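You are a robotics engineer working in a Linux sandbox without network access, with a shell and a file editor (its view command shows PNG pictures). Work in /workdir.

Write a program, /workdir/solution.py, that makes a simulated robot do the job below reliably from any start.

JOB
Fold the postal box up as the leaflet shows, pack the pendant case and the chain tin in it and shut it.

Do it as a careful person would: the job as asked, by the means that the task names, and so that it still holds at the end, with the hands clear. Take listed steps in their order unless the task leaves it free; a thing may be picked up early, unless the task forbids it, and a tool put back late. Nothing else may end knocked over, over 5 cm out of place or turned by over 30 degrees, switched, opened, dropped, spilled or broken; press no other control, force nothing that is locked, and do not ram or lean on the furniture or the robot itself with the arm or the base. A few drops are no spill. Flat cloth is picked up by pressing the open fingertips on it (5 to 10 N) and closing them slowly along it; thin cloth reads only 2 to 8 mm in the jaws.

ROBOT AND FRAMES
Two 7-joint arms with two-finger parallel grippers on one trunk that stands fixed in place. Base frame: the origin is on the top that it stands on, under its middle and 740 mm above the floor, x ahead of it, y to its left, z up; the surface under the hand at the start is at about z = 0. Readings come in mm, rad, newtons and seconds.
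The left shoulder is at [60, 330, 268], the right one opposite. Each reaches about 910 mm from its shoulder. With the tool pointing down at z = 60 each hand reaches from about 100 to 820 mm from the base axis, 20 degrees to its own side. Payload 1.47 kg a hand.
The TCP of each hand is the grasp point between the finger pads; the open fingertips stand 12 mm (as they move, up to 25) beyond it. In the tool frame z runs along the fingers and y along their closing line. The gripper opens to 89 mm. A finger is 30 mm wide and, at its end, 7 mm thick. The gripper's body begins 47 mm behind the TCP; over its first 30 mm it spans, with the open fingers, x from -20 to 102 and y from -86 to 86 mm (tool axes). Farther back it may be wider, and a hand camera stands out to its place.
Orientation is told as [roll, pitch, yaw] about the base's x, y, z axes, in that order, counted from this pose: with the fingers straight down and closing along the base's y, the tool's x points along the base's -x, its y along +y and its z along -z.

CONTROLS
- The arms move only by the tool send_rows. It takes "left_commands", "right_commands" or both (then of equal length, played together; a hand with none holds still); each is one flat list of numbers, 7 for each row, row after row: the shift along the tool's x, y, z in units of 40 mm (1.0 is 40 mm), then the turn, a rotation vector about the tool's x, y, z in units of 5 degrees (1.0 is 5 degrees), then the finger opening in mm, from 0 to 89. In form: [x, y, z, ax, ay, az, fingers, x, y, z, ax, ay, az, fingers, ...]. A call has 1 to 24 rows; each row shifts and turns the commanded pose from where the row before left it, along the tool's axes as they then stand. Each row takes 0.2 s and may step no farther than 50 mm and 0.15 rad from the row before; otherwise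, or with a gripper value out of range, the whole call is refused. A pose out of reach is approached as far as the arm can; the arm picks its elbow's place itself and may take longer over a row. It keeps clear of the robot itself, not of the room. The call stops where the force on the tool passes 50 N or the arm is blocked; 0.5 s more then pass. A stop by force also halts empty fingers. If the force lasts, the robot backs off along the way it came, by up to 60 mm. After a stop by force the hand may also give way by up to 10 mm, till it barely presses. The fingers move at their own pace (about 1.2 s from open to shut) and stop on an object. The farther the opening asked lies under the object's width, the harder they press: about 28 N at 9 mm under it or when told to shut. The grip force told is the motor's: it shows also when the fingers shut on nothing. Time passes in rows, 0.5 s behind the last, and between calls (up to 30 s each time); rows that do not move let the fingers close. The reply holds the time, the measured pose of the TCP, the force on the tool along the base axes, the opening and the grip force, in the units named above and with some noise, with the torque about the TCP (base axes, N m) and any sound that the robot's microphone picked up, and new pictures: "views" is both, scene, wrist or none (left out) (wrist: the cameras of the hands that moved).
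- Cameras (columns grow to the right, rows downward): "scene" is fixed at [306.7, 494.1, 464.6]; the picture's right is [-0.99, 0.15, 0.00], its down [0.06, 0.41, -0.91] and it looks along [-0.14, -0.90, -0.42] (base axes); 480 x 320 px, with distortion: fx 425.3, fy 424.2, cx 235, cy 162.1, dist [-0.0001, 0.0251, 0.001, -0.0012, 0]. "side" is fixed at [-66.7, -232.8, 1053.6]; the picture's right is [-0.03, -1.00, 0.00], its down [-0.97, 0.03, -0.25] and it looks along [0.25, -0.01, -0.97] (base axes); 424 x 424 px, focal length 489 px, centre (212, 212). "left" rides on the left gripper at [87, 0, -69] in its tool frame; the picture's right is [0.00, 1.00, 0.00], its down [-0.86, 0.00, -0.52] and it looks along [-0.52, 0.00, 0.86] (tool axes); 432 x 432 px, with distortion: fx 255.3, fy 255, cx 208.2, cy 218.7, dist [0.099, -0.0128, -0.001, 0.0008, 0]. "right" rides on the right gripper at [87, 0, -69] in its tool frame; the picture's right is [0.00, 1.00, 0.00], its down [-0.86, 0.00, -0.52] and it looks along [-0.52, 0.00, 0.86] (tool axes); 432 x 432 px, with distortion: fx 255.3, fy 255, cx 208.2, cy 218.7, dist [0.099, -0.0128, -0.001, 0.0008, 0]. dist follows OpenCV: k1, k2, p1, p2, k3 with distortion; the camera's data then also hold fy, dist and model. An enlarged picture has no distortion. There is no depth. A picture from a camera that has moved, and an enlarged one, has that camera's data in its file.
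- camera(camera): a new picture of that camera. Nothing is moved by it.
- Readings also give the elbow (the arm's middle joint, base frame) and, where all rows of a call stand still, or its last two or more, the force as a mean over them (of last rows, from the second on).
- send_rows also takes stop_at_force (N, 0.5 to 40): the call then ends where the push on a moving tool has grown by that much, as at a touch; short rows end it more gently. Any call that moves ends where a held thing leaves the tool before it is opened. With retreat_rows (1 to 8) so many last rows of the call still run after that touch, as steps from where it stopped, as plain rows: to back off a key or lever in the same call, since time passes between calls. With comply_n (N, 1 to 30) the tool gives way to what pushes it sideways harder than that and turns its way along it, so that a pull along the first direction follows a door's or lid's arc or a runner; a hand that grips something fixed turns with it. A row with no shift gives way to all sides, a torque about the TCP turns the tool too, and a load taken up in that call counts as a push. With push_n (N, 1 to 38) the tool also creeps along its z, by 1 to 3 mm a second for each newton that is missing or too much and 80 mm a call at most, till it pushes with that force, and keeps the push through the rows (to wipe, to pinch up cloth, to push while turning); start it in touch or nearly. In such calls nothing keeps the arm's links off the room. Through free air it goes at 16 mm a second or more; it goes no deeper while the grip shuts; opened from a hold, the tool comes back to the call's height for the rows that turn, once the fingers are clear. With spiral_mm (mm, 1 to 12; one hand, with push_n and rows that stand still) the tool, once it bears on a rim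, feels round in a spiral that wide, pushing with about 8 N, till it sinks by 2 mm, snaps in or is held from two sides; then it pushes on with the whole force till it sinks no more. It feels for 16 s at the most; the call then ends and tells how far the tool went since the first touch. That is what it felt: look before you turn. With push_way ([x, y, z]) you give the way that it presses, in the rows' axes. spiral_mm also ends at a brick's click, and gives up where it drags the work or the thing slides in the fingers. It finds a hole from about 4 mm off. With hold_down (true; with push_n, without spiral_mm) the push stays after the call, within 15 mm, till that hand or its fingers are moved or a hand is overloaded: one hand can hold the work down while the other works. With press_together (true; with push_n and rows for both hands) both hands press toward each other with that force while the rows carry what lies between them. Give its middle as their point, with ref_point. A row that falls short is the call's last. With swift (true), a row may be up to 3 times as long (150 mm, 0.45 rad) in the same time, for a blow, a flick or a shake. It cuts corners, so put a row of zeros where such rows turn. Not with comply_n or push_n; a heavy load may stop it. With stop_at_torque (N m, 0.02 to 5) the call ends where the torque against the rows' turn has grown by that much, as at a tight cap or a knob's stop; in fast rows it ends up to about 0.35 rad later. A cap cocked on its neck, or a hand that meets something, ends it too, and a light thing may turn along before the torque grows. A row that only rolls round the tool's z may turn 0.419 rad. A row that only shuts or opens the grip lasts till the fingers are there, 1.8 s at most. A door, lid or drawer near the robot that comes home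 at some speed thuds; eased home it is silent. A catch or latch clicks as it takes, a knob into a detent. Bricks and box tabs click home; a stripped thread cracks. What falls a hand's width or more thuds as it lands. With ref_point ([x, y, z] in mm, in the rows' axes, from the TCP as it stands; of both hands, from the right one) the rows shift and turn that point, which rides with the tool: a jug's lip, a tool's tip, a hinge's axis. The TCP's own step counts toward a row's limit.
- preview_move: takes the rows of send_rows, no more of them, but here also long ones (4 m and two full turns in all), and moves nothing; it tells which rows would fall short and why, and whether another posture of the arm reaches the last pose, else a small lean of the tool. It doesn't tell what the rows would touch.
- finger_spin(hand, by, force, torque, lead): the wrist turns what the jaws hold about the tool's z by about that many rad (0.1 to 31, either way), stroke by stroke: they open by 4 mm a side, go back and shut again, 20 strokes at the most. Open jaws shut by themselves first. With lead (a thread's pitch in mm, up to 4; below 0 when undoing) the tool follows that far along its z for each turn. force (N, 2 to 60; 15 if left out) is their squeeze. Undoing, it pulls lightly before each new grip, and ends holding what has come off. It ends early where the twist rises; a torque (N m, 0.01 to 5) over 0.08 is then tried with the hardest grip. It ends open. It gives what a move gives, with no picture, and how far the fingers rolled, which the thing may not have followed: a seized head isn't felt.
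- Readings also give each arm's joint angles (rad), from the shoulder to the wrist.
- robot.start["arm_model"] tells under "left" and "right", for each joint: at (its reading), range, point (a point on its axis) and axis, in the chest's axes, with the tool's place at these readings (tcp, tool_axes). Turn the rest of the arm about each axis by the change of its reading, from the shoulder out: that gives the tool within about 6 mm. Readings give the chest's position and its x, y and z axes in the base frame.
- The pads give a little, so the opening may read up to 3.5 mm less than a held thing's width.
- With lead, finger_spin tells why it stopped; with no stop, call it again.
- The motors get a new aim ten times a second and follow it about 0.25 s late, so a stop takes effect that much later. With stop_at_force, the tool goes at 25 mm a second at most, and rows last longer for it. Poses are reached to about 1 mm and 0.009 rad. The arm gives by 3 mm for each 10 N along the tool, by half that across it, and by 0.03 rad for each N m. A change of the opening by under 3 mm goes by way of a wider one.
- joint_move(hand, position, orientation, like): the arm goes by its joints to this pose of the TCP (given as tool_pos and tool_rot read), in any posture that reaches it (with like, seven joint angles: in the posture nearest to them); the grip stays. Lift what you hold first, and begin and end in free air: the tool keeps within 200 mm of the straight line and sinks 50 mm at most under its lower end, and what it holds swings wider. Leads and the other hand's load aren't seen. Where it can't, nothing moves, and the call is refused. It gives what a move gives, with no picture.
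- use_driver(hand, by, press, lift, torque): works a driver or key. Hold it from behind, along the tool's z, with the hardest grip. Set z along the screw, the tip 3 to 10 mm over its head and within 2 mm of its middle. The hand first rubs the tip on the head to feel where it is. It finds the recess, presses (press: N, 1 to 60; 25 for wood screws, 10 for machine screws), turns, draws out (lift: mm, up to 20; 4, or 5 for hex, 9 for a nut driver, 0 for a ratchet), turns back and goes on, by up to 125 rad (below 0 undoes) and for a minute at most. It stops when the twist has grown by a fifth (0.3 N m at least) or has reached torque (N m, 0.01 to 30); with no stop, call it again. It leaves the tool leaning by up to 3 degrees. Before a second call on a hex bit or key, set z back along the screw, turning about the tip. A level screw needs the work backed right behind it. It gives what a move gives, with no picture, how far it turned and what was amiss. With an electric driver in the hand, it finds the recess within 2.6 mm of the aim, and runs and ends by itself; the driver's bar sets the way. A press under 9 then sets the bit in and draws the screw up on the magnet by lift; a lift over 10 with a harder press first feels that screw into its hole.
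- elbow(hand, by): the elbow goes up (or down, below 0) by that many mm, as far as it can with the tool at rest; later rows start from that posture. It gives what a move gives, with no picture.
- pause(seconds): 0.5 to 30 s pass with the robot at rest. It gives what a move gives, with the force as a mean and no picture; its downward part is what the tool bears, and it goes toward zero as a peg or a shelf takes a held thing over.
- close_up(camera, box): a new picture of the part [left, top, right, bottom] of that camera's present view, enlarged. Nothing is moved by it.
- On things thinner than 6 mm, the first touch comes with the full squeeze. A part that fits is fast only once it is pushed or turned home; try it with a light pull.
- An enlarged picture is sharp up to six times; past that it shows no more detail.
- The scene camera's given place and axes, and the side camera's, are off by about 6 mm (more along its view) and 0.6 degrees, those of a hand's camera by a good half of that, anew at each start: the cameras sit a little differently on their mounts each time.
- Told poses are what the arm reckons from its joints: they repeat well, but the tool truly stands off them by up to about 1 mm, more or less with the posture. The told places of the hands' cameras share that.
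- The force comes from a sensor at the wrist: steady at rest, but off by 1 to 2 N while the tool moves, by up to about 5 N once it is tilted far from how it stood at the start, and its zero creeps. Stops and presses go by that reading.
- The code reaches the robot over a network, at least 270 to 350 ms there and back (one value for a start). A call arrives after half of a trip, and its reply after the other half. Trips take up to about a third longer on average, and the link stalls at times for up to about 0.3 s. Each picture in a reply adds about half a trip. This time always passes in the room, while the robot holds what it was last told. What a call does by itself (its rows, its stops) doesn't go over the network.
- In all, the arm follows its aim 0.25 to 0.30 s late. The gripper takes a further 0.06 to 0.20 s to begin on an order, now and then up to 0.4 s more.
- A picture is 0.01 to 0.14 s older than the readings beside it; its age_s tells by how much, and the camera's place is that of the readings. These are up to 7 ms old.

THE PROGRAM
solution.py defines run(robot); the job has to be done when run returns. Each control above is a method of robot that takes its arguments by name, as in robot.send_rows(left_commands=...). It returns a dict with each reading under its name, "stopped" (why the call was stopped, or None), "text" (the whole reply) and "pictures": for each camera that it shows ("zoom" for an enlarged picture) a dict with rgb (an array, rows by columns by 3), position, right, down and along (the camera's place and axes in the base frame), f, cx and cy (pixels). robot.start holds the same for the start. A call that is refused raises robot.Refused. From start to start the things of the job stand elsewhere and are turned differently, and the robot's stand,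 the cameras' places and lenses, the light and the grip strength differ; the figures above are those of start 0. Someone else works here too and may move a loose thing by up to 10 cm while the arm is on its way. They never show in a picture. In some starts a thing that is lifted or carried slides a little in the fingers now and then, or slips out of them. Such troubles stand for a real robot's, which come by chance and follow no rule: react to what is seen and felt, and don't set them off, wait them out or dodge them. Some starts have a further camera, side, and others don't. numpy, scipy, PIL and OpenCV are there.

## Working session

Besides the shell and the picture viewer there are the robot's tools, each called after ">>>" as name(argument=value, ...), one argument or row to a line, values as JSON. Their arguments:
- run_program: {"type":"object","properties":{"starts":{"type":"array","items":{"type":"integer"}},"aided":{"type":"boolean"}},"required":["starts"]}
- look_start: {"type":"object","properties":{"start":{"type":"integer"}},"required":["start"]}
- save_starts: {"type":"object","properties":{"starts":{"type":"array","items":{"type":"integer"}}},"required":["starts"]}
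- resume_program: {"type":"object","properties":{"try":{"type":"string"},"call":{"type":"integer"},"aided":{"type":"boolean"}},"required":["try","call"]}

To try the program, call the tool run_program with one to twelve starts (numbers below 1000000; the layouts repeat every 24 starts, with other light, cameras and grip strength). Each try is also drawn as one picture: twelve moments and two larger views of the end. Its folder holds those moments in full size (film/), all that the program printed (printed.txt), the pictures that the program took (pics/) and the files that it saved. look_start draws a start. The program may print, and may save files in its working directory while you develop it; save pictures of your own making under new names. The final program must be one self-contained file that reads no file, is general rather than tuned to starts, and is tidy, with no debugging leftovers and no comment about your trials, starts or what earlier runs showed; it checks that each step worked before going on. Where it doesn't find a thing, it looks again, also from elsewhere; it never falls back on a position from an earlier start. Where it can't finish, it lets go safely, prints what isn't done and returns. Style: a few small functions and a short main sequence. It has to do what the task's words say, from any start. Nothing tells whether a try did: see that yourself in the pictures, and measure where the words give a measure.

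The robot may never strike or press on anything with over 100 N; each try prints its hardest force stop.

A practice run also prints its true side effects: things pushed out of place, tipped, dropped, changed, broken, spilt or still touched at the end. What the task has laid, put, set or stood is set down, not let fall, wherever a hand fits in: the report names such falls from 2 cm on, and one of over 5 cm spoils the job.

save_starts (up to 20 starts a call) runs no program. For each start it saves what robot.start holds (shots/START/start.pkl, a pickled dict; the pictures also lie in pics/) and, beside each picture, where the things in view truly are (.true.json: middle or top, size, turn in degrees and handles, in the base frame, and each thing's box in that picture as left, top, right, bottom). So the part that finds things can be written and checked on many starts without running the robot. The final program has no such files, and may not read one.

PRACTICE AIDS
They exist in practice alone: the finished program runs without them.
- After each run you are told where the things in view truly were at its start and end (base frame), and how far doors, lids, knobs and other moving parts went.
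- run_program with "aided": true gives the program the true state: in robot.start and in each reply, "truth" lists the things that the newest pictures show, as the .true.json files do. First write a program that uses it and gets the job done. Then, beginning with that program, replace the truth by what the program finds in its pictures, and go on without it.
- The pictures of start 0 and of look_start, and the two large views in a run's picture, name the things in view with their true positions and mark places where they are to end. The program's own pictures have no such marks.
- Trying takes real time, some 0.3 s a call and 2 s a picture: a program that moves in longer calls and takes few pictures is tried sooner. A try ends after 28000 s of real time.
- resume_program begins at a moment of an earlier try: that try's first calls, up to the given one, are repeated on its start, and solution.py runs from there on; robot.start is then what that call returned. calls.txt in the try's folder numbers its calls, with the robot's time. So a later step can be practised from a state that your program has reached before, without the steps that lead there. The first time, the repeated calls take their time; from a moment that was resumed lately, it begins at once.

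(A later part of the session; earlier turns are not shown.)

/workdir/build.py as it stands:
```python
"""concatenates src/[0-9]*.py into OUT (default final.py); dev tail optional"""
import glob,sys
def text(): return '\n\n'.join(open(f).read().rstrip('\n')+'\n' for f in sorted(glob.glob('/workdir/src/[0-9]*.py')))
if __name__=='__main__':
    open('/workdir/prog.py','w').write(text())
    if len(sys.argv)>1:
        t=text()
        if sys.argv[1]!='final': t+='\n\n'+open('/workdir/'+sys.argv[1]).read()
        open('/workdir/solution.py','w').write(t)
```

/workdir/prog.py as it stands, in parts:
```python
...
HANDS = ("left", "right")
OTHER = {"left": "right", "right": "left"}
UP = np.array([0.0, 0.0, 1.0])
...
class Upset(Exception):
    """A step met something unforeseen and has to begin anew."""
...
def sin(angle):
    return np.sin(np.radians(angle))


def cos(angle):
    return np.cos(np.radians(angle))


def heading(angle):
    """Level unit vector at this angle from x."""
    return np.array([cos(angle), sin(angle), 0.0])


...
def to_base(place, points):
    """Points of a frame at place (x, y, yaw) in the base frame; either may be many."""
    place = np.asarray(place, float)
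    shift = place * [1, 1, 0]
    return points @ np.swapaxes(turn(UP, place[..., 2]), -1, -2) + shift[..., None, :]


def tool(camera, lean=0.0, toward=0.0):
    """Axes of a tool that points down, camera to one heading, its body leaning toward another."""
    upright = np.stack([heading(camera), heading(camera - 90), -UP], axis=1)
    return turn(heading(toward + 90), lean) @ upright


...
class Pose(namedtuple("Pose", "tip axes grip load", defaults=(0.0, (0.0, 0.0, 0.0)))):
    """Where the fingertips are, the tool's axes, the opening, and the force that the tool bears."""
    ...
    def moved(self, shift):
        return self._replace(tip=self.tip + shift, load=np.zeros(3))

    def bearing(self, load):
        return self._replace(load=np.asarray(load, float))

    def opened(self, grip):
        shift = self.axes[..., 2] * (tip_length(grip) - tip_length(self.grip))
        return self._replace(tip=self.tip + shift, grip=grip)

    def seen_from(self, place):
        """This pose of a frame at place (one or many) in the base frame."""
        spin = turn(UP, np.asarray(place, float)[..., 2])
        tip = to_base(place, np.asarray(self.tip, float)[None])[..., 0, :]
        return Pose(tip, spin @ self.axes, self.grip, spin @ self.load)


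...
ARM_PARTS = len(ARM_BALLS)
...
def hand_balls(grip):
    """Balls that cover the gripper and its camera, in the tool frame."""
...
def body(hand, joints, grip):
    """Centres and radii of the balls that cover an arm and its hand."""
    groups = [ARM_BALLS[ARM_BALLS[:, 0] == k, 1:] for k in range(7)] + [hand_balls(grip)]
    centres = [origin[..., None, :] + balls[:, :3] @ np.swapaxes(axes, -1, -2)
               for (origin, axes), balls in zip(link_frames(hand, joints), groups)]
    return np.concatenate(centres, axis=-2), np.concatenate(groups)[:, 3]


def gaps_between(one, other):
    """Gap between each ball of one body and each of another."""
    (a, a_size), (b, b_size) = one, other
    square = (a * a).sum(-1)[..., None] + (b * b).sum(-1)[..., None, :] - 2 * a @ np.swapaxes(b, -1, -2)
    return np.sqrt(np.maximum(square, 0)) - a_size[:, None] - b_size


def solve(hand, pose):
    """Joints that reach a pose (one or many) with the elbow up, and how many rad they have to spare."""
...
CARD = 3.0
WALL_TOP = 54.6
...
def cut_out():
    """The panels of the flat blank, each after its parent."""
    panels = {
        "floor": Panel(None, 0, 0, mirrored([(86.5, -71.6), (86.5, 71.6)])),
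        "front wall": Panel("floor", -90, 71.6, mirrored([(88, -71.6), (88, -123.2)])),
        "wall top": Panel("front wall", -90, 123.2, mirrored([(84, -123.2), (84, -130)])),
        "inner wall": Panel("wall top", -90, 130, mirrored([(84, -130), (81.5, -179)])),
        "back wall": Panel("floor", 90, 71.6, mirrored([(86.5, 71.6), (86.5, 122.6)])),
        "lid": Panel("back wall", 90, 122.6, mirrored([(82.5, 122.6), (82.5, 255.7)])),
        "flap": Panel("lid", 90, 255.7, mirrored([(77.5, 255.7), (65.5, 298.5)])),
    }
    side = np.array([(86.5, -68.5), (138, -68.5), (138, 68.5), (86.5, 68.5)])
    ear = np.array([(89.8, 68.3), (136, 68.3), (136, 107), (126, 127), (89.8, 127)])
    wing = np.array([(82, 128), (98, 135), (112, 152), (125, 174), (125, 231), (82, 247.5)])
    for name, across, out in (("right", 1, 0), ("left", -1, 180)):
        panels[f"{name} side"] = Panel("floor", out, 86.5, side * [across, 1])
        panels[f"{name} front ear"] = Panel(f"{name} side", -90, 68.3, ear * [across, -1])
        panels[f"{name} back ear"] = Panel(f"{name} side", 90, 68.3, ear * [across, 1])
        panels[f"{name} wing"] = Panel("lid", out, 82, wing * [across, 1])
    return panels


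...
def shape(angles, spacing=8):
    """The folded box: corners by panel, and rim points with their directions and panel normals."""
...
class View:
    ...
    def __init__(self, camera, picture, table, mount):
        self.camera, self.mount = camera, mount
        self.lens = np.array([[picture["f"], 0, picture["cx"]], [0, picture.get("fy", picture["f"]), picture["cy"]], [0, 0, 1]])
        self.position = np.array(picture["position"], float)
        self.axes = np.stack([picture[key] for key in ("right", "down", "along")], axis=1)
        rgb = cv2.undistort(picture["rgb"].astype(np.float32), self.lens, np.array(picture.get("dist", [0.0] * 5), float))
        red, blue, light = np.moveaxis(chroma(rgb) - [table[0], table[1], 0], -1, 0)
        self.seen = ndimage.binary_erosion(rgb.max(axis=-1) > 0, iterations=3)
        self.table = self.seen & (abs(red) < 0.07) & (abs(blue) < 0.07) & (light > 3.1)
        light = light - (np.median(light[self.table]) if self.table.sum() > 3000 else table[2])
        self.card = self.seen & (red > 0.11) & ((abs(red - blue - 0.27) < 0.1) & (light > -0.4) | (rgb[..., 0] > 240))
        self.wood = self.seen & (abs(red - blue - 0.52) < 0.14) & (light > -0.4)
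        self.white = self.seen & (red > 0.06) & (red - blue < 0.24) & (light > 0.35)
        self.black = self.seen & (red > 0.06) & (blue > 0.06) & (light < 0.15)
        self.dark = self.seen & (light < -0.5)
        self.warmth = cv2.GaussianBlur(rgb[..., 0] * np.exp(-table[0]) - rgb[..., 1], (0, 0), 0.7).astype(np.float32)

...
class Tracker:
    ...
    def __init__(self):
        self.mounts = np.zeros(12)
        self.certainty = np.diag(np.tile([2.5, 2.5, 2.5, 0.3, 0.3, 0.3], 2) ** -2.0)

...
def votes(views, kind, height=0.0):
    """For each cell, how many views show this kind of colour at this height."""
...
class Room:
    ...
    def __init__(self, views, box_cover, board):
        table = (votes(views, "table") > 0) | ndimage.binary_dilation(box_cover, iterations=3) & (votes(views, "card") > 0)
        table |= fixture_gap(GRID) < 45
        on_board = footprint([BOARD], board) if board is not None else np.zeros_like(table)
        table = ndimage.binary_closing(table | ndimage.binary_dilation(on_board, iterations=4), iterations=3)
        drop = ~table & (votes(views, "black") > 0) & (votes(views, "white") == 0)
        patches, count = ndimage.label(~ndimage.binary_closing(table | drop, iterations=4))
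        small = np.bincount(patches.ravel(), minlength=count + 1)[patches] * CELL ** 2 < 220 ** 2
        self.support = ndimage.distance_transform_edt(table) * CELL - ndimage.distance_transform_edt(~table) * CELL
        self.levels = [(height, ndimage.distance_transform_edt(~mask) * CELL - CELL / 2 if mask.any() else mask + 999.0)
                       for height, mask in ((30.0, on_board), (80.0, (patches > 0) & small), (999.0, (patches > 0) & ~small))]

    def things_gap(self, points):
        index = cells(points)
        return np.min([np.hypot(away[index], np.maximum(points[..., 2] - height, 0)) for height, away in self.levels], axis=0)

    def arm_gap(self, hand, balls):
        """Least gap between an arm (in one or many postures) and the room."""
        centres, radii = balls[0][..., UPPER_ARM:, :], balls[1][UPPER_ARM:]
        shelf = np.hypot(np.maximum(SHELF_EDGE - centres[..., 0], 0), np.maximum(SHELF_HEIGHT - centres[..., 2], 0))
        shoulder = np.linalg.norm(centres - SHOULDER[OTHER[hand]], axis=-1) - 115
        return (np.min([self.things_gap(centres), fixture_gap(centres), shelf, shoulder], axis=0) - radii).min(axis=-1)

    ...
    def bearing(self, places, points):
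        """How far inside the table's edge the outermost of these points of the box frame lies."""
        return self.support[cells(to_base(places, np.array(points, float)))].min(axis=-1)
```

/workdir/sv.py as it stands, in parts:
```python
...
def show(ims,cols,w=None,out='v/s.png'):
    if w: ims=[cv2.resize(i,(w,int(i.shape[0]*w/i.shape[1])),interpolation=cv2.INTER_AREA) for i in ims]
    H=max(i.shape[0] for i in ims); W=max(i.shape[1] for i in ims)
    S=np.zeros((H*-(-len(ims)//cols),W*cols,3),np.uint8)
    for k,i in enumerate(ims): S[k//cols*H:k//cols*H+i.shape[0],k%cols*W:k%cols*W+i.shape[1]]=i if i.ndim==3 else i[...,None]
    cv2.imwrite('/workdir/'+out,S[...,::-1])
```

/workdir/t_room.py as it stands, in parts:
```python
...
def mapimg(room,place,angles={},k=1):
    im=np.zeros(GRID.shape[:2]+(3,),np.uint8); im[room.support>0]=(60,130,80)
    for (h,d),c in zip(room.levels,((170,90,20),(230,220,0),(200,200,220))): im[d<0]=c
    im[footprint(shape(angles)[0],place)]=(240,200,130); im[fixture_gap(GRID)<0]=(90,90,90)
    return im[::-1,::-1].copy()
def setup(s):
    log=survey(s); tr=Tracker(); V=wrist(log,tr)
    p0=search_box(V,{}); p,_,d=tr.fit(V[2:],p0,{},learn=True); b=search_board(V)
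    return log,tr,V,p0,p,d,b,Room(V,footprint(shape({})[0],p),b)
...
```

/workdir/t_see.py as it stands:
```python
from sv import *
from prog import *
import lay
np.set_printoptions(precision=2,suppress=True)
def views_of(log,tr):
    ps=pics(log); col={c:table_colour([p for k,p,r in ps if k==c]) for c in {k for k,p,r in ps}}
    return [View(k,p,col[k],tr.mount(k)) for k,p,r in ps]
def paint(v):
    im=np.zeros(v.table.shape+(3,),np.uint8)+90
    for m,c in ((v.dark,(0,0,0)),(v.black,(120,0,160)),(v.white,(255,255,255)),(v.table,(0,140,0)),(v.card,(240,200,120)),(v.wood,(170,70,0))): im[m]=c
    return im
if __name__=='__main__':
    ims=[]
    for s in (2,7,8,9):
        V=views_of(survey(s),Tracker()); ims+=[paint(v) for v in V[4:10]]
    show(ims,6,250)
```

View /workdir/v/s.png

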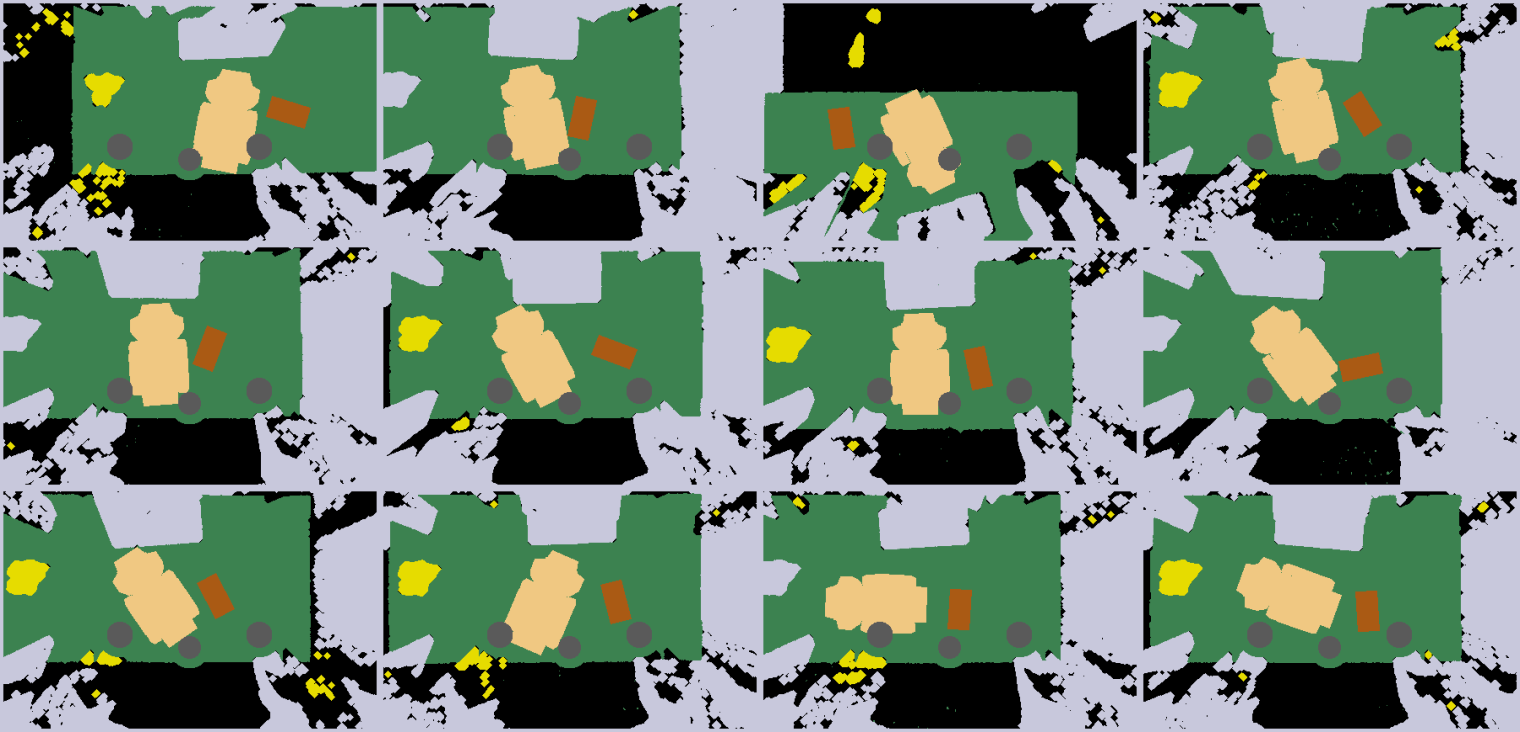

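```bash
cd /workdir && python3 - <<'EOF'
s=open('src/3_see.py').read()
s=s.replace("np.tile([2.5, 2.5, 2.5, 0.3, 0.3, 0.3], 2)","np.tile([2.2, 2.2, 5.0, 0.3, 0.3, 0.3], 2)")
s=s.replace("        self.dark = self.seen & (light < -0.5)\n","        self.bright = self.seen & (light > -0.4)\n")
open('src/3_see.py','w').write(s)
s=open('src/4_room.py').read()
s=s.replace('(votes(views, "black") > 0) & (votes(views, "white") == 0)','(votes(views, "black") > 0) & (votes(views, "bright") == 0)')
open('src/4_room.py','w').write(s)
EOF
cat > src/5_steps.py <<'EOF'
# ---------------------------------------------------------------- the steps, in the frame of the box

HOVER = 115.0
PAD = 15.5
# The outer profile of a finger: thickness against distance from its end.
FINGER = np.array([(0, 0), (3, 0), (6, 3), (13, 10), (13, 40)], float)
SIDE_NAME = {1: "right", -1: "left"}


def above(pose, height=HOVER):
    return pose.moved(UP * (height - pose.tip[2]))


def on_card(spot, axes, height=CARD):
    """Shut fingers whose lowest edge rests on a level surface."""
    return Pose(np.r_[spot[:2], height + abs(axes[2, 0]) * 15 + abs(axes[2, 1]) * 3.5], axes)


def hold(hand, pose, load):
    hand.reach(above(pose))
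    hand.move([pose.moved(UP * 6)], step=25)
    hand.move([pose, pose.bearing(load)], step=4)
    hand.press(load, tolerance=4)


def let_go(hand, pose):
    hand.move([pose.moved(UP), pose.moved(UP * 12)], step=8)
    hand.move([pose.moved(UP * 12 - pose.axes[:, 2] * 100)])


def hold_behind(hand, crease, out, distance, lean, camera):
    """Presses the blank down in line with a fold, leaning away from it."""
    pose = on_card(crease - heading(out) * distance, tool(out + 180 + camera, lean, out + 180))
    hold(hand, pose, UP * 32 - heading(out) * 4)
    return pose


def lift_edge(hand, crease, out, width, preload, angle):
    """Raises a flat panel by the friction of a fingertip pressed against its edge.
    Returns the pose function of that fingertip: distance from the crease, and height."""
    outward = heading(out)

    def at(distance, height):
        return Pose(crease + outward * (distance + PAD) + UP * height, tool(out))

    hand.reach(at(width + 8, HOVER))
    hand.move([at(width + 8, 10)], step=25)
    hand.tare()
    hand.move([at(width + 8, 0).bearing(UP * 5)], step=4)
    tip, force = hand.feel()
    table = tip[2] - (force[2] < 1.5)
    load = UP * 2.5 + outward * preload
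    hand.move([at(width + 4, table).bearing(UP * 2.5), at(width, table).bearing(UP * 2.5 + outward * 1.5),
               at(width, table).bearing(load)], step=4)
    extra = hand.press(load, tolerance=2.5)
    error = (hand.feel()[0] - at(width, table).tip) @ outward
    if abs(error) > 7:
        raise Upset("the fingertip did not meet the edge")
    arc = []
    for a in np.linspace(0, angle, 9)[1:]:
        radial, tangent = outward * cos(a) + UP * sin(a), UP * cos(a) - outward * sin(a)
        pose = at(width * cos(a) + 1.5 * sin(a), table + width * sin(a)).moved(extra)
        arc.append(pose.bearing(radial * preload - tangent * 210 / width))
    hand.move(arc)
    crease = crease + outward * error
    return at


def stand_up(hand, crease, out, width):
    """Lifts a short panel, gets under it and pushes it upright."""
    at, outward = lift_edge(hand, crease, out, width, 11, 38), heading(out)
    height = width * sin(38)
    hand.move([at(width * 0.85 + 4, height - 4), at(width + 6, height - 12), at(width + 6, 3)], step=6)
    hand.move([at(width - 1, 3).bearing(outward * 7), at(width * 0.92, 12).bearing(outward * 7),
               at(width * 0.75, 21).bearing(outward * 5), at(width * 0.4, 25), at(0, 26)], step=6)
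    return at


def overfold(hand, at, out, radius, angle, last_load):
    """Bends an upright panel on, so that it springs back to upright."""
    arc = [at(radius * cos(a) - 1.5 * sin(a), 1.5 + radius * sin(a) - 1.5 * cos(a)) for a in np.r_[125:angle:15, angle]]
    hand.move([pose.bearing(heading(out) * 2 + UP * 2) for pose in arc[:-1]] + [arc[-1].bearing(last_load)], step=6)


def fold_side(work, aid, side, along, lean, camera):
    out = 90 - 90 * side
    crease = np.array([86.5 * side, along, 0])
    held = hold_behind(aid, crease, out, 108.5, lean, camera)
    at = stand_up(work, crease, out, 51.5)
    overfold(work, at, out, 38, 151, heading(out) * 4 + UP * 12)
    work.wait(9)
    work.move([at(30, 26), at(30, HOVER)], step=15)
    let_go(aid, held)


def pinch(hand, pose, opening):
    hand.reach(above(pose.opened(opening)))
    hand.move([above(pose.opened(opening), 65)])
    hand.move([pose.opened(opening)], step=12)
    hand.grip(0)


def unpinch(hand, pose, opening):
    hand.grip(opening)
    hand.move([above(pose.opened(opening))], step=25)


def fold_ear(work, aid, side, end, lean, camera):
    """One hand pinches the side while the other sweeps its ear round, nearly flat against it."""
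    held = Pose(np.array([86.5 * side, -47 * end, 24]), tool(-90 * end, lean, -90 * end))
    axes = tool(90 * end + camera, 8, 90 * end)

    def behind(angle, gap=0):
        ear = np.array([-side * sin(angle), end * cos(angle), 0])
        ahead = np.array([-side * cos(angle), -end * sin(angle), 0])
        back = gap + 1.5 + 13 * abs(ahead @ axes[:, 1]) + PAD * abs(ahead @ axes[:, 0])
        return Pose(np.array([86.5 * side, 68.3 * end, 16]) + 38 * ear - back * ahead, axes)

    pinch(aid, held, 50)
    work.reach(above(behind(-42, 5)))
    work.move([above(behind(-42, 5), 65)])
    work.move([behind(-42, 5)], step=12)
    work.move([behind(a) for a in np.r_[-30:170:15, 170]], step=7)
    work.move([behind(a) for a in range(150, 45, -15)], step=12)
    work.move([above(behind(60))], step=25)
    unpinch(aid, held, 50)


def raise_front(work, aid, lean, camera):
    crease, outward = np.array([0, -71.6, 0]), heading(-90)
    held = hold_behind(aid, crease, -90, 107.6, lean, camera)
    at = lift_edge(work, crease, -90, 107.4, 8, 42)
    work.move([at(84, 68), at(113, 57), at(115, 4)], step=8)
    arc = [at(107 * cos(a), min(45, 107 * sin(a) - 14)).bearing(outward * 4) for a in (18, 26, 34, 45, 60, 75)]
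    work.move([at(105, 4).bearing(outward * 5)] + arc + [at(8, 45)], step=6)
    work.move([at(100, 45), at(100, 150)], step=15)
    let_go(aid, held)


def roll_front(work, aid, flip, lean, camera):
    """Open fingers roll the inner wall over the ears, pinch the double wall and press its tabs home."""

    def at(inward, height, tilt, grip):
        tip = np.array([0, -71.6 + inward - grip / 2 * cos(tilt), height - grip / 2 * sin(tilt)])
        return Pose(tip, tool(flip, tilt, -90), grip)

    def along(angle):
        return np.array([-cos(angle), sin(angle)])

    def touching(wall, bend):
        normal = along(wall + bend + 90)
        profile = FINGER @ [[cos(25), sin(25)], [-sin(25), cos(25)]]
        spot = [0, 1.5] + 51.6 * along(wall) + 6.8 * along(wall + 0.7 * bend) + 41 * along(wall + bend) - 1.5 * normal
        return at(*(spot - profile[np.argmax(profile @ normal)]), 25, 50)

    held = hold_behind(aid, np.array([0, -71.6, 0]), -90, 107.6, lean, camera)
    work.reach(above(at(-112, 60, 25, 50), 150))
    work.move([at(-112, 60, 25, 50)], step=25)
    roll = ((45, 15), (58, 18), (70, 22), (80, 28), (84, 42), (82, 58), (81, 74), (80, 90))
    work.move([touching(*angles) for angles in roll] + [at(37, 52, 20, 48), at(35, 40, 14, 44)], step=5, swing=2.3)
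    nearer = held.moved([0, -29, 0])
    aid.move([held.moved(UP * 5), nearer.moved(UP * 5), nearer], step=10)
    aid.move([nearer.bearing(UP * 28)], step=4)
    aid.press(UP * 28, tolerance=4)
    work.move([at(31, 30, 9, 37), at(28, 20, 4, 33), at(27, 10, 0, 29), at(21, 12, 0, 23), at(15, 14, 0, 17)], step=5, swing=2.3)
    wall = Pose(np.array([0, -68.2, 15]), tool(flip))
    work.move([wall, wall])
    work.grip(0)
    let_go(aid, nearer)
    work.move([wall.moved(-2 * UP).bearing(UP * 12)], step=4)
    work.grip(30)
    work.move([above(wall.opened(30), 75)], step=25)
    top = Pose(np.array([0, -66, WALL_TOP]), tool(flip))
    work.grip(0)
    work.move([top.moved(UP * 7)])
    work.move([top, top.bearing(UP * 28)], step=2.5)
    work.move([top.moved(UP * 2), above(top)], step=15)


def fold_wing(work, aid, side, lean, camera):
    out = 90 - 90 * side
    crease = np.array([82 * side, 202, 0])
    held = hold_behind(aid, crease, out, 111, lean, camera)
    at = stand_up(work, crease, out, 43)
    overfold(work, at, out, 33, 168, heading(out) + UP * 4)
    work.wait(2)
    work.move([at(-10, 35), at(25, 35), at(25, HOVER)], step=15)
    let_go(aid, held)


def fold_flap(work, aid, lean, camera):
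    """The flap is bent only to upright: what springs back of it keeps the lid shut."""
    crease = np.array([0, 255.7, 0])
    held = hold_behind(aid, crease, 90, 80.7, lean, camera)
    at = stand_up(work, crease, 90, 42.8)
    work.move([at(35, 26), at(35, HOVER)], step=15)
    let_go(aid, held)


def front_edge(inward, height, lean):
    """Shut fingers that lean out over the front wall, given by their inner edge."""
    axes = tool(-90, lean, -90)
    return Pose(np.array([0, inward, height]) + PAD * axes[:, 0], axes)


def hold_front(hand, lean):
    pose = front_edge(-68.2 + 31 * cos(lean), WALL_TOP + 31 * sin(lean), lean)
    hold(hand, pose, [0, -1, 22])
    return pose


def raise_back(work, aid, side, lean):
    """Swings the back wall up by a wing of the lid, and leads it back as far as it springs."""

    def wing(angle, grip, back=0):
        axes = tool(90, 30 - angle * 0.8, 90)
        tip = np.array([82 * side, 71.6 + 131 * cos(angle) - PAD * sin(angle), 1.5 + 131 * sin(angle) + PAD * cos(angle)])
        return Pose(tip - back * axes[:, 2], axes, grip)

    held = hold_front(aid, lean)
    work.reach(above(wing(0, 36, 55)))
    work.move([wing(0, 36, 55)])
    work.move([wing(0, 36)], step=10)
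    work.grip(0)
    work.move([wing(a, 0) for a in range(5, 76, 5)], step=10)
    work.move([wing(a, 0) for a in (65, 55, 42)], step=15)
    work.grip(36)
    work.move([wing(42, 36, 90)], step=20)
    let_go(aid, held)


def shut_lid(work, aid, flip):
    """One hand brings the lid over and straddles the back corner; the other tucks the flap in."""
    back_crease, lid_crease = np.array([71.6, 1.5]), np.array([71.6, 52.6])

    def at(spot, lean):
        return Pose(np.array([0, spot[0] + 40 * cos(lean), spot[1] - 40 * sin(lean)]), tool(flip, lean, 90), 80)

    def under(crease, distance, angle):
        normal = np.array([sin(angle), -cos(angle)])
        profile = FINGER[:4] @ [[-cos(38), sin(38)], [sin(38), cos(38)]]
        touching = profile[3 if angle < 60 else np.argmin(profile @ normal)]
        return at(crease + distance * heading(angle)[:2] + 1.5 * normal - touching, 38)

    def lid(ajar, load=(0, 0, 0)):
        lean = min(38, ajar + 15)
        spot = 73.6 - 80 * cos(lean)
        return at((spot, 52.6 + (1.5 + (71.6 - spot) * sin(ajar)) / cos(ajar)), lean).bearing(load)

    def flap(ajar, bend, distance, lean, load=(0, 0, 0)):
        a, b = 180 - ajar, 180 - ajar + bend
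        spot = lid_crease + 133.1 * heading(a)[:2] + distance * heading(b)[:2] + 1.5 * heading(b - 90)[:2]
        return front_edge(*spot, lean).bearing(load)

    held = hold_front(aid, 35)
    work.reach(above(under(back_crease, 250, 30), 215))
    work.move([under(back_crease, *spot) for spot in ((250, 30), (195, 27), (171, 30))], step=15)
    work.move([under(back_crease, *spot) for spot in ((171, 42), (170, 55), (168, 68), (167, 82))]
              + [under(lid_crease, *spot) for spot in ((113, 97), (106, 112))], step=10)
    work.move([under(lid_crease, 97, 127), under(lid_crease, 88, 137)], step=6)
    aid.move([held, held.moved(UP * 4), front_edge(-115, 80, 35), front_edge(-120, 125, 35)], step=10)
    work.move([lid(32, (0, 1, 2)), lid(25, (0, 1, 2))], step=5)
    aid.move([flap(25, 25, 36, 35)], step=10)
    aid.move([flap(25, 45, 34, 35), flap(25, 62, 33, 33, (0, -1, 1)), flap(25, 80, 33, 28, (0, -3, 1))], step=5)
    tuck = (0, -3, 0)
    work.move([lid(24, (0, 2, 1))], step=4, partner=[flap(24, 95, 33, 22, tuck), flap(24, 108, 33, 15, tuck)])
    work.move([lid(19, (0, 2.5, 2))], step=3, partner=[flap(19, 108, 29, 15, tuck)])
    work.move([lid(14, (0, 2.5, 4))], step=3, partner=[flap(14, 104, 17, 15, tuck)])
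    work.move([lid(12, (0, 0, 3))], step=4, partner=[front_edge(-80, 70, 15)])
    aid.move([front_edge(-110, HOVER, 15)], step=20)
    work.move([lid(ajar, (0, 1, 5)) for ajar in (8, 4, 2)], step=3)
    work.move([lid(3), at((2, 66), 15), at((20, 130), 15)], step=8)


def press_lid(work, aid, camera):
    """A fingertip that bridges lid and front wall brings the lid down flush."""
    pose = Pose(np.array([0, -60, WALL_TOP]), tool(camera))
    work.reach(above(pose))
    work.move([pose.moved(UP * 22)], step=20)
    work.move([pose, pose.bearing(UP * 16)], step=3)
    work.move([pose.moved(UP * 3), above(pose)], step=15)


def set_down(work, aid, slot, camera, lean, width):
    """Lowers a held thing onto the floor of the box and lets it go."""
    axes = tool(camera, lean, camera)
    pose = on_card((38 * slot, 2), axes, CARD + 4)._replace(grip=width)
    work.reach(above(pose, 95))
    work.move([pose.moved(UP * 16)], step=15)
    work.lower(pose.moved(-4 * UP))
    work.grip(width + 12)
    work.move([above(pose.opened(width + 12))], step=20)


Step = namedtuple("Step", "name act options result")
LEANING = [dict(lean=lean, camera=camera) for lean, camera in product((15, 25), (0, 45, -45, 90, -90))]
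STEEP = [dict(lean=lean, camera=camera) for lean, camera in product((27, 35), (0,))]


def varied(options, **choices):
    return [{**option, **dict(zip(choices, values))} for values in product(*choices.values()) for option in options]


SIDES = [Step(f"{name} side", partial(fold_side, side=side), varied(LEANING, along=(0, 35, -35)),
              {f"{name} side": 90, f"{name} front ear": -25, f"{name} back ear": -25}) for side, name in SIDE_NAME.items()]
EARS = [Step(f"{name} {word} ear", partial(fold_ear, side=side, end=end),
             varied([{}], lean=(15, 25), camera=(0, 30, -30, 60, -60)), {f"{name} {word} ear": 85})
        for side, name in SIDE_NAME.items() for end, word in ((-1, "front"), (1, "back"))]
FRONT = Step("front wall", raise_front, STEEP, {"front wall": 45, "wall top": 8, "inner wall": 8})
ROLL = Step("inner wall", roll_front, varied(STEEP, flip=(0, 180)), {"front wall": 90, "wall top": 90, "inner wall": 90})
WINGS = [Step(f"{name} wing", partial(fold_wing, side=side), LEANING, {f"{name} wing": 90}) for side, name in SIDE_NAME.items()]
FLAP = Step("flap", fold_flap, LEANING, {"flap": 45})
BACK = Step("back wall", raise_back, varied([{}], lean=(35, 25), side=(1, -1)), {"back wall": 29})
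SHUT = Step("lid", shut_lid, varied([{}], flip=(0, 180)), {"back wall": 90, "lid": 88, "flap": 90})
FLUSH = Step("lid's edge", press_lid, varied([{}], camera=(-90, 90, -60, -120, 60, 120)), {"lid": 90})
EOF
cat > src/6_plan.py <<'EOF'
# ---------------------------------------------------------------- planning

FLOOR_SPOTS = [(50, -40, 0), (-50, -40, 0), (50, 95, 0), (-50, 95, 0)]


class Sketch:
    """Stands in for a hand and notes the poses that a step would take it through."""

    def __init__(self):
        self.poses, self.company, self.partner = [], [], None

    def move(self, poses, partner=(), **_):
        for hand, way in ((self, poses), (self.partner, partner)):
            for pose in way:
                hand.poses.append(pose)
                hand.company.append(max(len(hand.partner.poses) - 1, 0))

    def reach(self, pose):
        self.move([pose])

    lower = reach

    def grip(self, opening):
        self.move([self.poses[-1].opened(opening)])

    def feel(self):
        return self.poses[-1].tip, np.asarray(self.poses[-1].load)

    def press(self, load, tolerance):
        return np.zeros(3)

    def tare(self):
        pass

    def wait(self, seconds):
        pass


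def hand_at(pose):
    balls = hand_balls(pose.grip)
    return pose.tcp + balls[:, :3] @ pose.axes.T, balls[:, 3]


def thin_out(poses):
    """A few poses that span them all, and for each pose the number of the nearest of those."""
    balls = np.array([hand_at(pose)[0] for pose in poses])
    apart = np.linalg.norm(balls[:, None] - balls, axis=-1).max(axis=-1)
    kept = [int(apart.max(axis=1).argmax())]
    while apart[kept].min(axis=0).max() > 22:
        kept.append(int(apart[kept].min(axis=0).argmax()))
    return [poses[k] for k in kept], apart[kept].argmin(axis=0)


Draft = namedtuple("Draft", "option firsts tracks pairs loaded hand_gap")


def draft(act, option):
    """What one way of doing a step asks of the working hand and of the aiding one."""
    work, aid = Sketch(), Sketch()
    work.partner, aid.partner = aid, work
    act(work, aid, **option)
    used = [hand for hand in (work, aid) if hand.poses]
    tracks, nearest = zip(*(thin_out(hand.poses) for hand in used))
    pairs = set()
    if aid.poses:
        pairs = set(enumerate(work.company)) | {(i, j) for j, i in enumerate(aid.company)}
    hand_gap = min((gaps_between(hand_at(work.poses[i]), hand_at(aid.poses[j])).min() for i, j in pairs), default=99)
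    loaded = [pose.tip for hand in used for pose in hand.poses if pose.load[2] > 10]
    return Draft(option, [hand.poses[0] for hand in used], tracks, {(nearest[0][i], nearest[1][j]) for i, j in pairs},
                 loaded, hand_gap)


DRAFTS = {}


def drafts(step):
    key = step.name, repr(step.options)
    if key not in DRAFTS:
        DRAFTS[key] = [d for d in (draft(step.act, option) for option in step.options) if d.hand_gap > HAND_GAP]
    return DRAFTS[key]


HAND_GAP = -99


def track_slack(room, hand, track, places, least):
    """For each place of the box, how many mm a hand has to spare all along a track."""
    slack = np.full(len(places), 99.0)
    for pose in track:
        live = np.flatnonzero(slack >= least)
        joints, spare = solve(hand, pose.seen_from(places[live]))
        slack[live] = np.minimum(slack[live], spare * 250)
        fits = slack[live] >= least
        gap = room.arm_gap(hand, body(hand, joints[fits], pose.grip))
        slack[live[fits]] = np.minimum(slack[live[fits]], gap)
    return slack


def track_bodies(hand, track, places):
    return [body(hand, solve(hand, pose.seen_from(places))[0], pose.grip) for pose in track]


def arms_gap(plan, hand, places):
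    """Least gap between the two arms during a step; the hands' own gap is settled in the draft."""
    work, aid = (track_bodies(h, track, places) for h, track in zip((hand, OTHER[hand]), plan.tracks))
    least = np.full(len(places), 99.0)
    for i, j in plan.pairs:
        gaps = gaps_between(work[i], aid[j])
        gaps[:, ARM_PARTS:, ARM_PARTS:] = 99
        least = np.minimum(least, gaps.min(axis=(1, 2)))
    return least


def step_slack(room, step, angles, places, least, enough, barred=()):
    """For each place of the box, the slack of the best way to do a step there, and that way."""
    best, ways, known = np.full(len(places), -99.0), [None] * len(places), {}
    room_slack = np.where(room.box_gap(places, {**angles, **step.result}) >= 2, 99.0, -99.0)
    for plan, hand in product(drafts(step), HANDS):
        if (step.name, repr(plan.option), hand) in barred:
            continue
        slack = np.minimum(room_slack, room.bearing(places, plan.loaded or [(0, 0, 0)]))
        for h, track in zip((hand, OTHER[hand]), plan.tracks):
            key = h, b"".join(pose.tip.tobytes() + pose.axes.tobytes() for pose in track)
            values = known.setdefault(key, np.full(len(places), np.nan))
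            new = np.isnan(values) & (slack >= least) & (best < enough)
            if new.any():
                values[new] = track_slack(room, h, track, places[new], least)
            slack = np.minimum(slack, np.nan_to_num(values, nan=-99))
        better = np.flatnonzero((slack >= least) & (slack > best + 2) & (best < enough))
        if plan.pairs and len(better):
            slack[better] = np.minimum(slack[better], arms_gap(plan, hand, places[better]))
        for k in better[slack[better] > best[better] + 2]:
            best[k], ways[k] = slack[k], (plan, hand)
    return best, ways


Handle = namedtuple("Handle", "hand pose turns")


def handles(angles):
    """The ways to move the box: by a pinch on a wall that stands, or else by a fingertip pressed on the blank."""
    spots = [((86.5 * side, 0, 22), 90) for side, name in SIDE_NAME.items() if 70 < angles.get(f"{name} side", 0) < 110]
    if angles.get("inner wall", 0) > 80:
        spots.append(((0, -68.2, 20), 0))
    poses = [Pose(np.array(spot), tool(camera + flip, lean, camera + flip))
             for (spot, camera), flip, lean in product(spots, (0, 180), (0, 18, -18))]
    if poses:
        return [Handle(hand, pose, True) for pose, hand in product(poses, HANDS)]
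    poses = [on_card((0, spot), tool(camera)) for spot, camera in product((0, 190), (0, 90, 180, 270))]
    return [Handle(hand, pose, False) for pose, hand in product(poses, HANDS)]


class Roads:
    """The cheapest ways to slide the box from its place to every other place on a lattice."""

    def __init__(self, room, place, angles, least):
        self.handles = handles(angles)
        turns = self.handles[0].turns
        pitch = 20 if turns else 10
        axes = [p + pitch * np.arange(min(np.ceil((low - p) / pitch), 0) - 1, max((high - p) // pitch, 0) + 2)
                for p, low, high in ((place[0], 60, 520), (place[1], -560, 560))]
        lattice = np.stack(np.meshgrid(*axes, place[2] + 7.5 * np.arange(48 if turns else 1), indexing="ij"), -1)
        box_gap = self.box_gaps(room, lattice, angles, place)
        number = np.where(box_gap > -99, np.cumsum(box_gap > -99).reshape(box_gap.shape) - 1, -1)
        self.places, box_gap = lattice[number >= 0], box_gap[number >= 0]
        overhang = np.clip(-room.bearing(self.places, np.vstack(shape(angles)[0])), 0, 100)
        count, links = len(self.places), list(self.neighbours(number, pitch))
        starts, ends, lengths = (np.concatenate(part) for part in zip(*links))
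        rows, columns, costs = [], [], []
        for layer, handle in enumerate(self.handles, 1):
            track = [handle.pose.opened(45 * turns), above(handle.pose.opened(45 * turns))]
            slack = track_slack(room, handle.hand, track, self.places, least)
            if not turns:
                slack = np.minimum(slack, room.bearing(self.places, [handle.pose.tip]) - 20)
            toll = 1 + overhang / 100 + np.clip(25 - box_gap, 0, 25) ** 2 / 60 + np.clip(20 - slack, 0, 20) / 10
            open_, held = (slack[starts] >= least) & (slack[ends] >= least), np.flatnonzero(slack >= least)
            rows += [starts[open_] + layer * count, held]
            columns += [ends[open_] + layer * count, held + layer * count]
            costs += [(lengths * (toll[starts] + toll[ends]) / 2)[open_], np.full(len(held), 120 + 100 * (handle.pose.axes[2, 2] > -0.99))]
        size = count * (len(self.handles) + 1)
        graph = sparse.csr_matrix((np.concatenate(costs), (np.concatenate(rows), np.concatenate(columns))), (size, size))
        here = np.linalg.norm(self.places - place, axis=1).argmin()
        cost, self.before = dijkstra(graph, directed=False, indices=here, return_predecessors=True)
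        self.cost, self.box_gap = cost[:count], box_gap

    @staticmethod
    def box_gaps(room, lattice, angles, place):
        """The box's gap at each place of the lattice; -99 where it may not be."""
        places = lattice.reshape(-1, 3)
        gaps = np.full(len(places), -99.0)
        live = room.bearing(places, FLOOR_SPOTS) >= min(5, room.bearing(place, FLOOR_SPOTS) - 1)
        least = min(6, room.box_gap(place, angles) - 0.5)
        live[live] = room.things_gap(to_base(places[live], np.vstack(shape(angles)[0])[::3])).min(axis=1) >= least
        for part in np.array_split(np.flatnonzero(live), 20):
            gaps[part] = room.box_gap(places[part], angles)
        gaps = np.where(gaps >= least, gaps, -99).reshape(lattice.shape[:3])
        gaps[[0, -1]], gaps[:, [0, -1]] = -99, -99
        return gaps

    @staticmethod
    def neighbours(number, pitch):
        for move in product((-1, 0, 1), (-1, 0, 1), (-1, 0, 1) if number.shape[2] > 1 else (0,)):
            if move > (0, 0, 0):
                beside = np.roll(number, move, axis=(0, 1, 2))
                both = (number >= 0) & (beside >= 0)
                yield number[both], beside[both], np.full(both.sum(), np.linalg.norm(np.multiply(move, (pitch, pitch, 22))))

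    def legs(self, goal):
        """The way to one place, as handles with the places that each takes the box through."""
        chain = [goal]
        while self.before[chain[-1]] >= 0:
            chain.append(self.before[chain[-1]])
        legs, last = [], 0
        for layer, index in (divmod(node, len(self.places)) for node in chain[::-1]):
            if layer and not last:
                legs.append((self.handles[layer - 1], []))
            if layer:
                legs[-1][1].append(self.places[index])
            last = layer
        return legs


def best_place(room, roads, stages, angles, least, barred):
    """The number of the reachable place at which the most of the coming steps can be done, or None."""
    live = np.flatnonzero(np.isfinite(roads.cost) & (roads.cost > 0) & (roads.box_gap >= min(least, 10)))
    slack, done = np.full(len(roads.places), 40.0), 0
    for stage in stages:
        if len(live) > 4000:
            live = live[np.linspace(0, len(live) - 1, 4000).astype(int)]
        slacks = np.array([step_slack(room, step, angles, roads.places[live], least, 25, barred)[0] for step in stage])
        count = (slacks >= least).sum(axis=0)
        if not count.any():
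            break
        slack[live] = np.minimum(slack[live], np.where(slacks >= least, slacks, 99).min(axis=0))
        live, done = live[count == count.max()], done + count.max()
        if count.max() < len(stage):
            break
        for step in stage:
            angles = {**angles, **step.result}
    return live[np.argmin(roads.cost[live] - 30 * np.minimum(slack[live], 25))] if done else None
EOF
python3 build.py; python3 - <<'EOF'
from prog import *
import time
for st in SIDES[:1]+EARS[:2]+[FRONT,ROLL]+WINGS[:1]+[FLAP,BACK,SHUT,FLUSH]:
    t=time.time(); D=drafts(st)
    print(st.name,round(time.time()-t,2),[len(k) for k in D[0].tracks],len(D[0].pairs),[(tuple(d.option.values()),round(d.hand_gap)) for d in D[:10]])
EOF
```

```text
right side 0.11 [6, 3] 8 [((15, 0, 0), 2), ((15, 45, 0), 15), ((15, -45, 0), 15), ((15, 90, 0), 17), ((15, -90, 0), 17), ((25, 0, 0), 25), ((25, 45, 0), 29), ((25, -45, 0), 29), ((25, 90, 0), 30), ((25, -90, 0), 30)]
right front ear 0.03 [9, 4] 14 [((15, 0), 15), ((15, 30), 28), ((15, -30), 17), ((15, 60), 24), ((15, -60), 24), ((25, 0), 37), ((25, 30), 47), ((25, -30), 39), ((25, 60), 40), ((25, -60), 40)]
right back ear 0.03 [9, 4] 14 [((15, 0), 15), ((15, 30), 17), ((15, -30), 28), ((15, 60), 24), ((15, -60), 24), ((25, 0), 37), ((25, 30), 39), ((25, -30), 47), ((25, 60), 40), ((25, -60), 40)]
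front wall 0.01 [9, 3] 11 [((27, 0), 74), ((35, 0), 92)]
inner wall 0.02 [13, 3] 17 [((27, 0, 0), 18), ((35, 0, 0), 23), ((27, 0, 180), 18), ((35, 0, 180), 23)]
right wing 0.04 [6, 3] 8 [((15, 0), 6), ((15, 45), 12), ((15, -45), 12), ((15, 90), 13), ((15, -90), 13), ((25, 0), 28), ((25, 45), 27), ((25, -45), 27), ((25, 90), 28), ((25, -90), 28)]
flap 0.03 [4, 3] 6 [((15, 0), 9), ((15, 45), 23), ((15, -45), 23), ((15, 90), 24), ((15, -90), 24), ((25, 0), 31), ((25, 45), 36), ((25, -45), 36), ((25, 90), 38), ((25, -90), 38)]
back wall 0.01 [10, 3] 12 [((35, 1), 81), ((35, -1), 81), ((25, 1), 65), ((25, -1), 65)]
lid 0.01 [15, 9] 24 [((0,), 53), ((180,), 53)]
lid's edge 0.0 [2] 0 [((-90,), 99), ((90,), 99), ((-60,), 99), ((-120,), 99), ((60,), 99), ((120,), 99)]
```

```bash
cd /workdir && sed -i 's/for lean, camera in product((15, 25), (0, 45, -45, 90, -90))\]/for lean, camera in product((20, 30), (0, 50, -50, 90, -90))]/; ' src/5_steps.py && python3 - <<'EOF'
s=open('src/6_plan.py').read()
s=s.replace("\n\nHAND_GAP = -99\n","").replace("d.hand_gap > HAND_GAP","d.hand_gap > 8")
open('src/6_plan.py','w').write(s)
EOF
python3 build.py; cat > t_plan.py <<'EOF'
from t_room import *
np.set_printoptions(precision=0,suppress=True)
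def simulate(s,verbose=True):
    log,tr,V,p0,place,d,b,room=setup(s); angles={}; out=[]; ims=[mapimg(room,place)]; T=time.time()
    stages=[list(SIDES),list(EARS),[FRONT],[ROLL],WINGS+[FLAP],[BACK],[SHUT],[FLUSH]]; shifts=0
    while stages:
        if not stages[0]: stages.pop(0); continue
        res=[step_slack(room,st,angles,place[None],8,25) for st in stages[0]]; k=int(np.argmax([r[0][0] for r in res]))
        lo=8
        if res[k][0][0]<8:
            for least in (14,9,3):
                t=time.time(); roads=Roads(room,place,angles,min(least,8)); t1=time.time()
                goal=best_place(room,roads,stages,angles,least,())
                if goal is not None: break
            if goal is None or shifts>12:
                if res[k][0][0]<3: out.append('STUCK '+str([x.name for x in stages[0]])); break
            else:
                legs=roads.legs(goal); place=roads.places[goal]; shifts+=1
                out.append(f"\n   {'shift' if legs[0][0].turns else 'drag'}{[(l[0].hand[0],len(l[1])) for l in legs]}->{place} m{least} c{roads.cost[goal]:.0f} ({t1-t:.0f}+{time.time()-t1:.0f}s)")
                ims.append(mapimg(room,place,angles))
                if least>=8: continue
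                res=[step_slack(room,st,angles,place[None],3,25) for st in stages[0]]; k=int(np.argmax([r[0][0] for r in res]))
        st=stages[0].pop(k); plan,h=res[k][1][0]; angles={**angles,**st.result}
        out.append(f"{''.join(w[0] for w in st.name.split()) if ' ' in st.name else st.name}:{h[0]}{res[k][0][0]:.0f}")
    print(s,round(time.time()-T),'s',*out,flush=True); return ims
if __name__=='__main__':
    from multiprocessing import Pool
    with Pool(2) as p: R=p.map(simulate,list(map(int,sys.argv[1:])),1)
    n=max(map(len,R)); ims=[]
    for r in R: ims+=[i[20:230,60:390] for i in r]+[r[0][20:230,60:390]*0]*(n-len(r))
    show(ims,n,250)
EOF
OMP_NUM_THREADS=1 OPENBLAS_NUM_THREADS=1 timeout 550 python3 t_plan.py 6 4
```

```text
6 1 s STUCK ['right side', 'left side']
4 33 s 
   drag[('l', 37)]->[253. 465. -87.] m14 c1116 (0+0s) ls:l13 
   shift[('l', 22)]->[233. 245. 221.] m14 c1097 (1+1s) rs:r16 
   shift[('r', 10), ('r', 4), ('r', 7)]->[313. 385. 348.] m14 c2271 (2+4s) rbe:l30 rfe:r24 
   shift[('l', 9), ('r', 13)]->[253. 265. 491.] m14 c997 (2+3s) lbe:r26 lfe:l21 fw:l18 
   shift[('r', 18)]->[353. 205. 723.] m14 c671 (2+1s) iw:r18 flap:l21 
   shift[('r', 14)]->[193. 105. 993.] m14 c675 (3+1s) rw:r29 lw:l28 
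   shift[('r', 13)]->[ 313.  105. 1083.] m14 c629 (4+1s) bw:l30 
   shift[('r', 3)]->[ 353.  145. 1083.] m14 c297 (6+0s) lid:l25 le:l86
```

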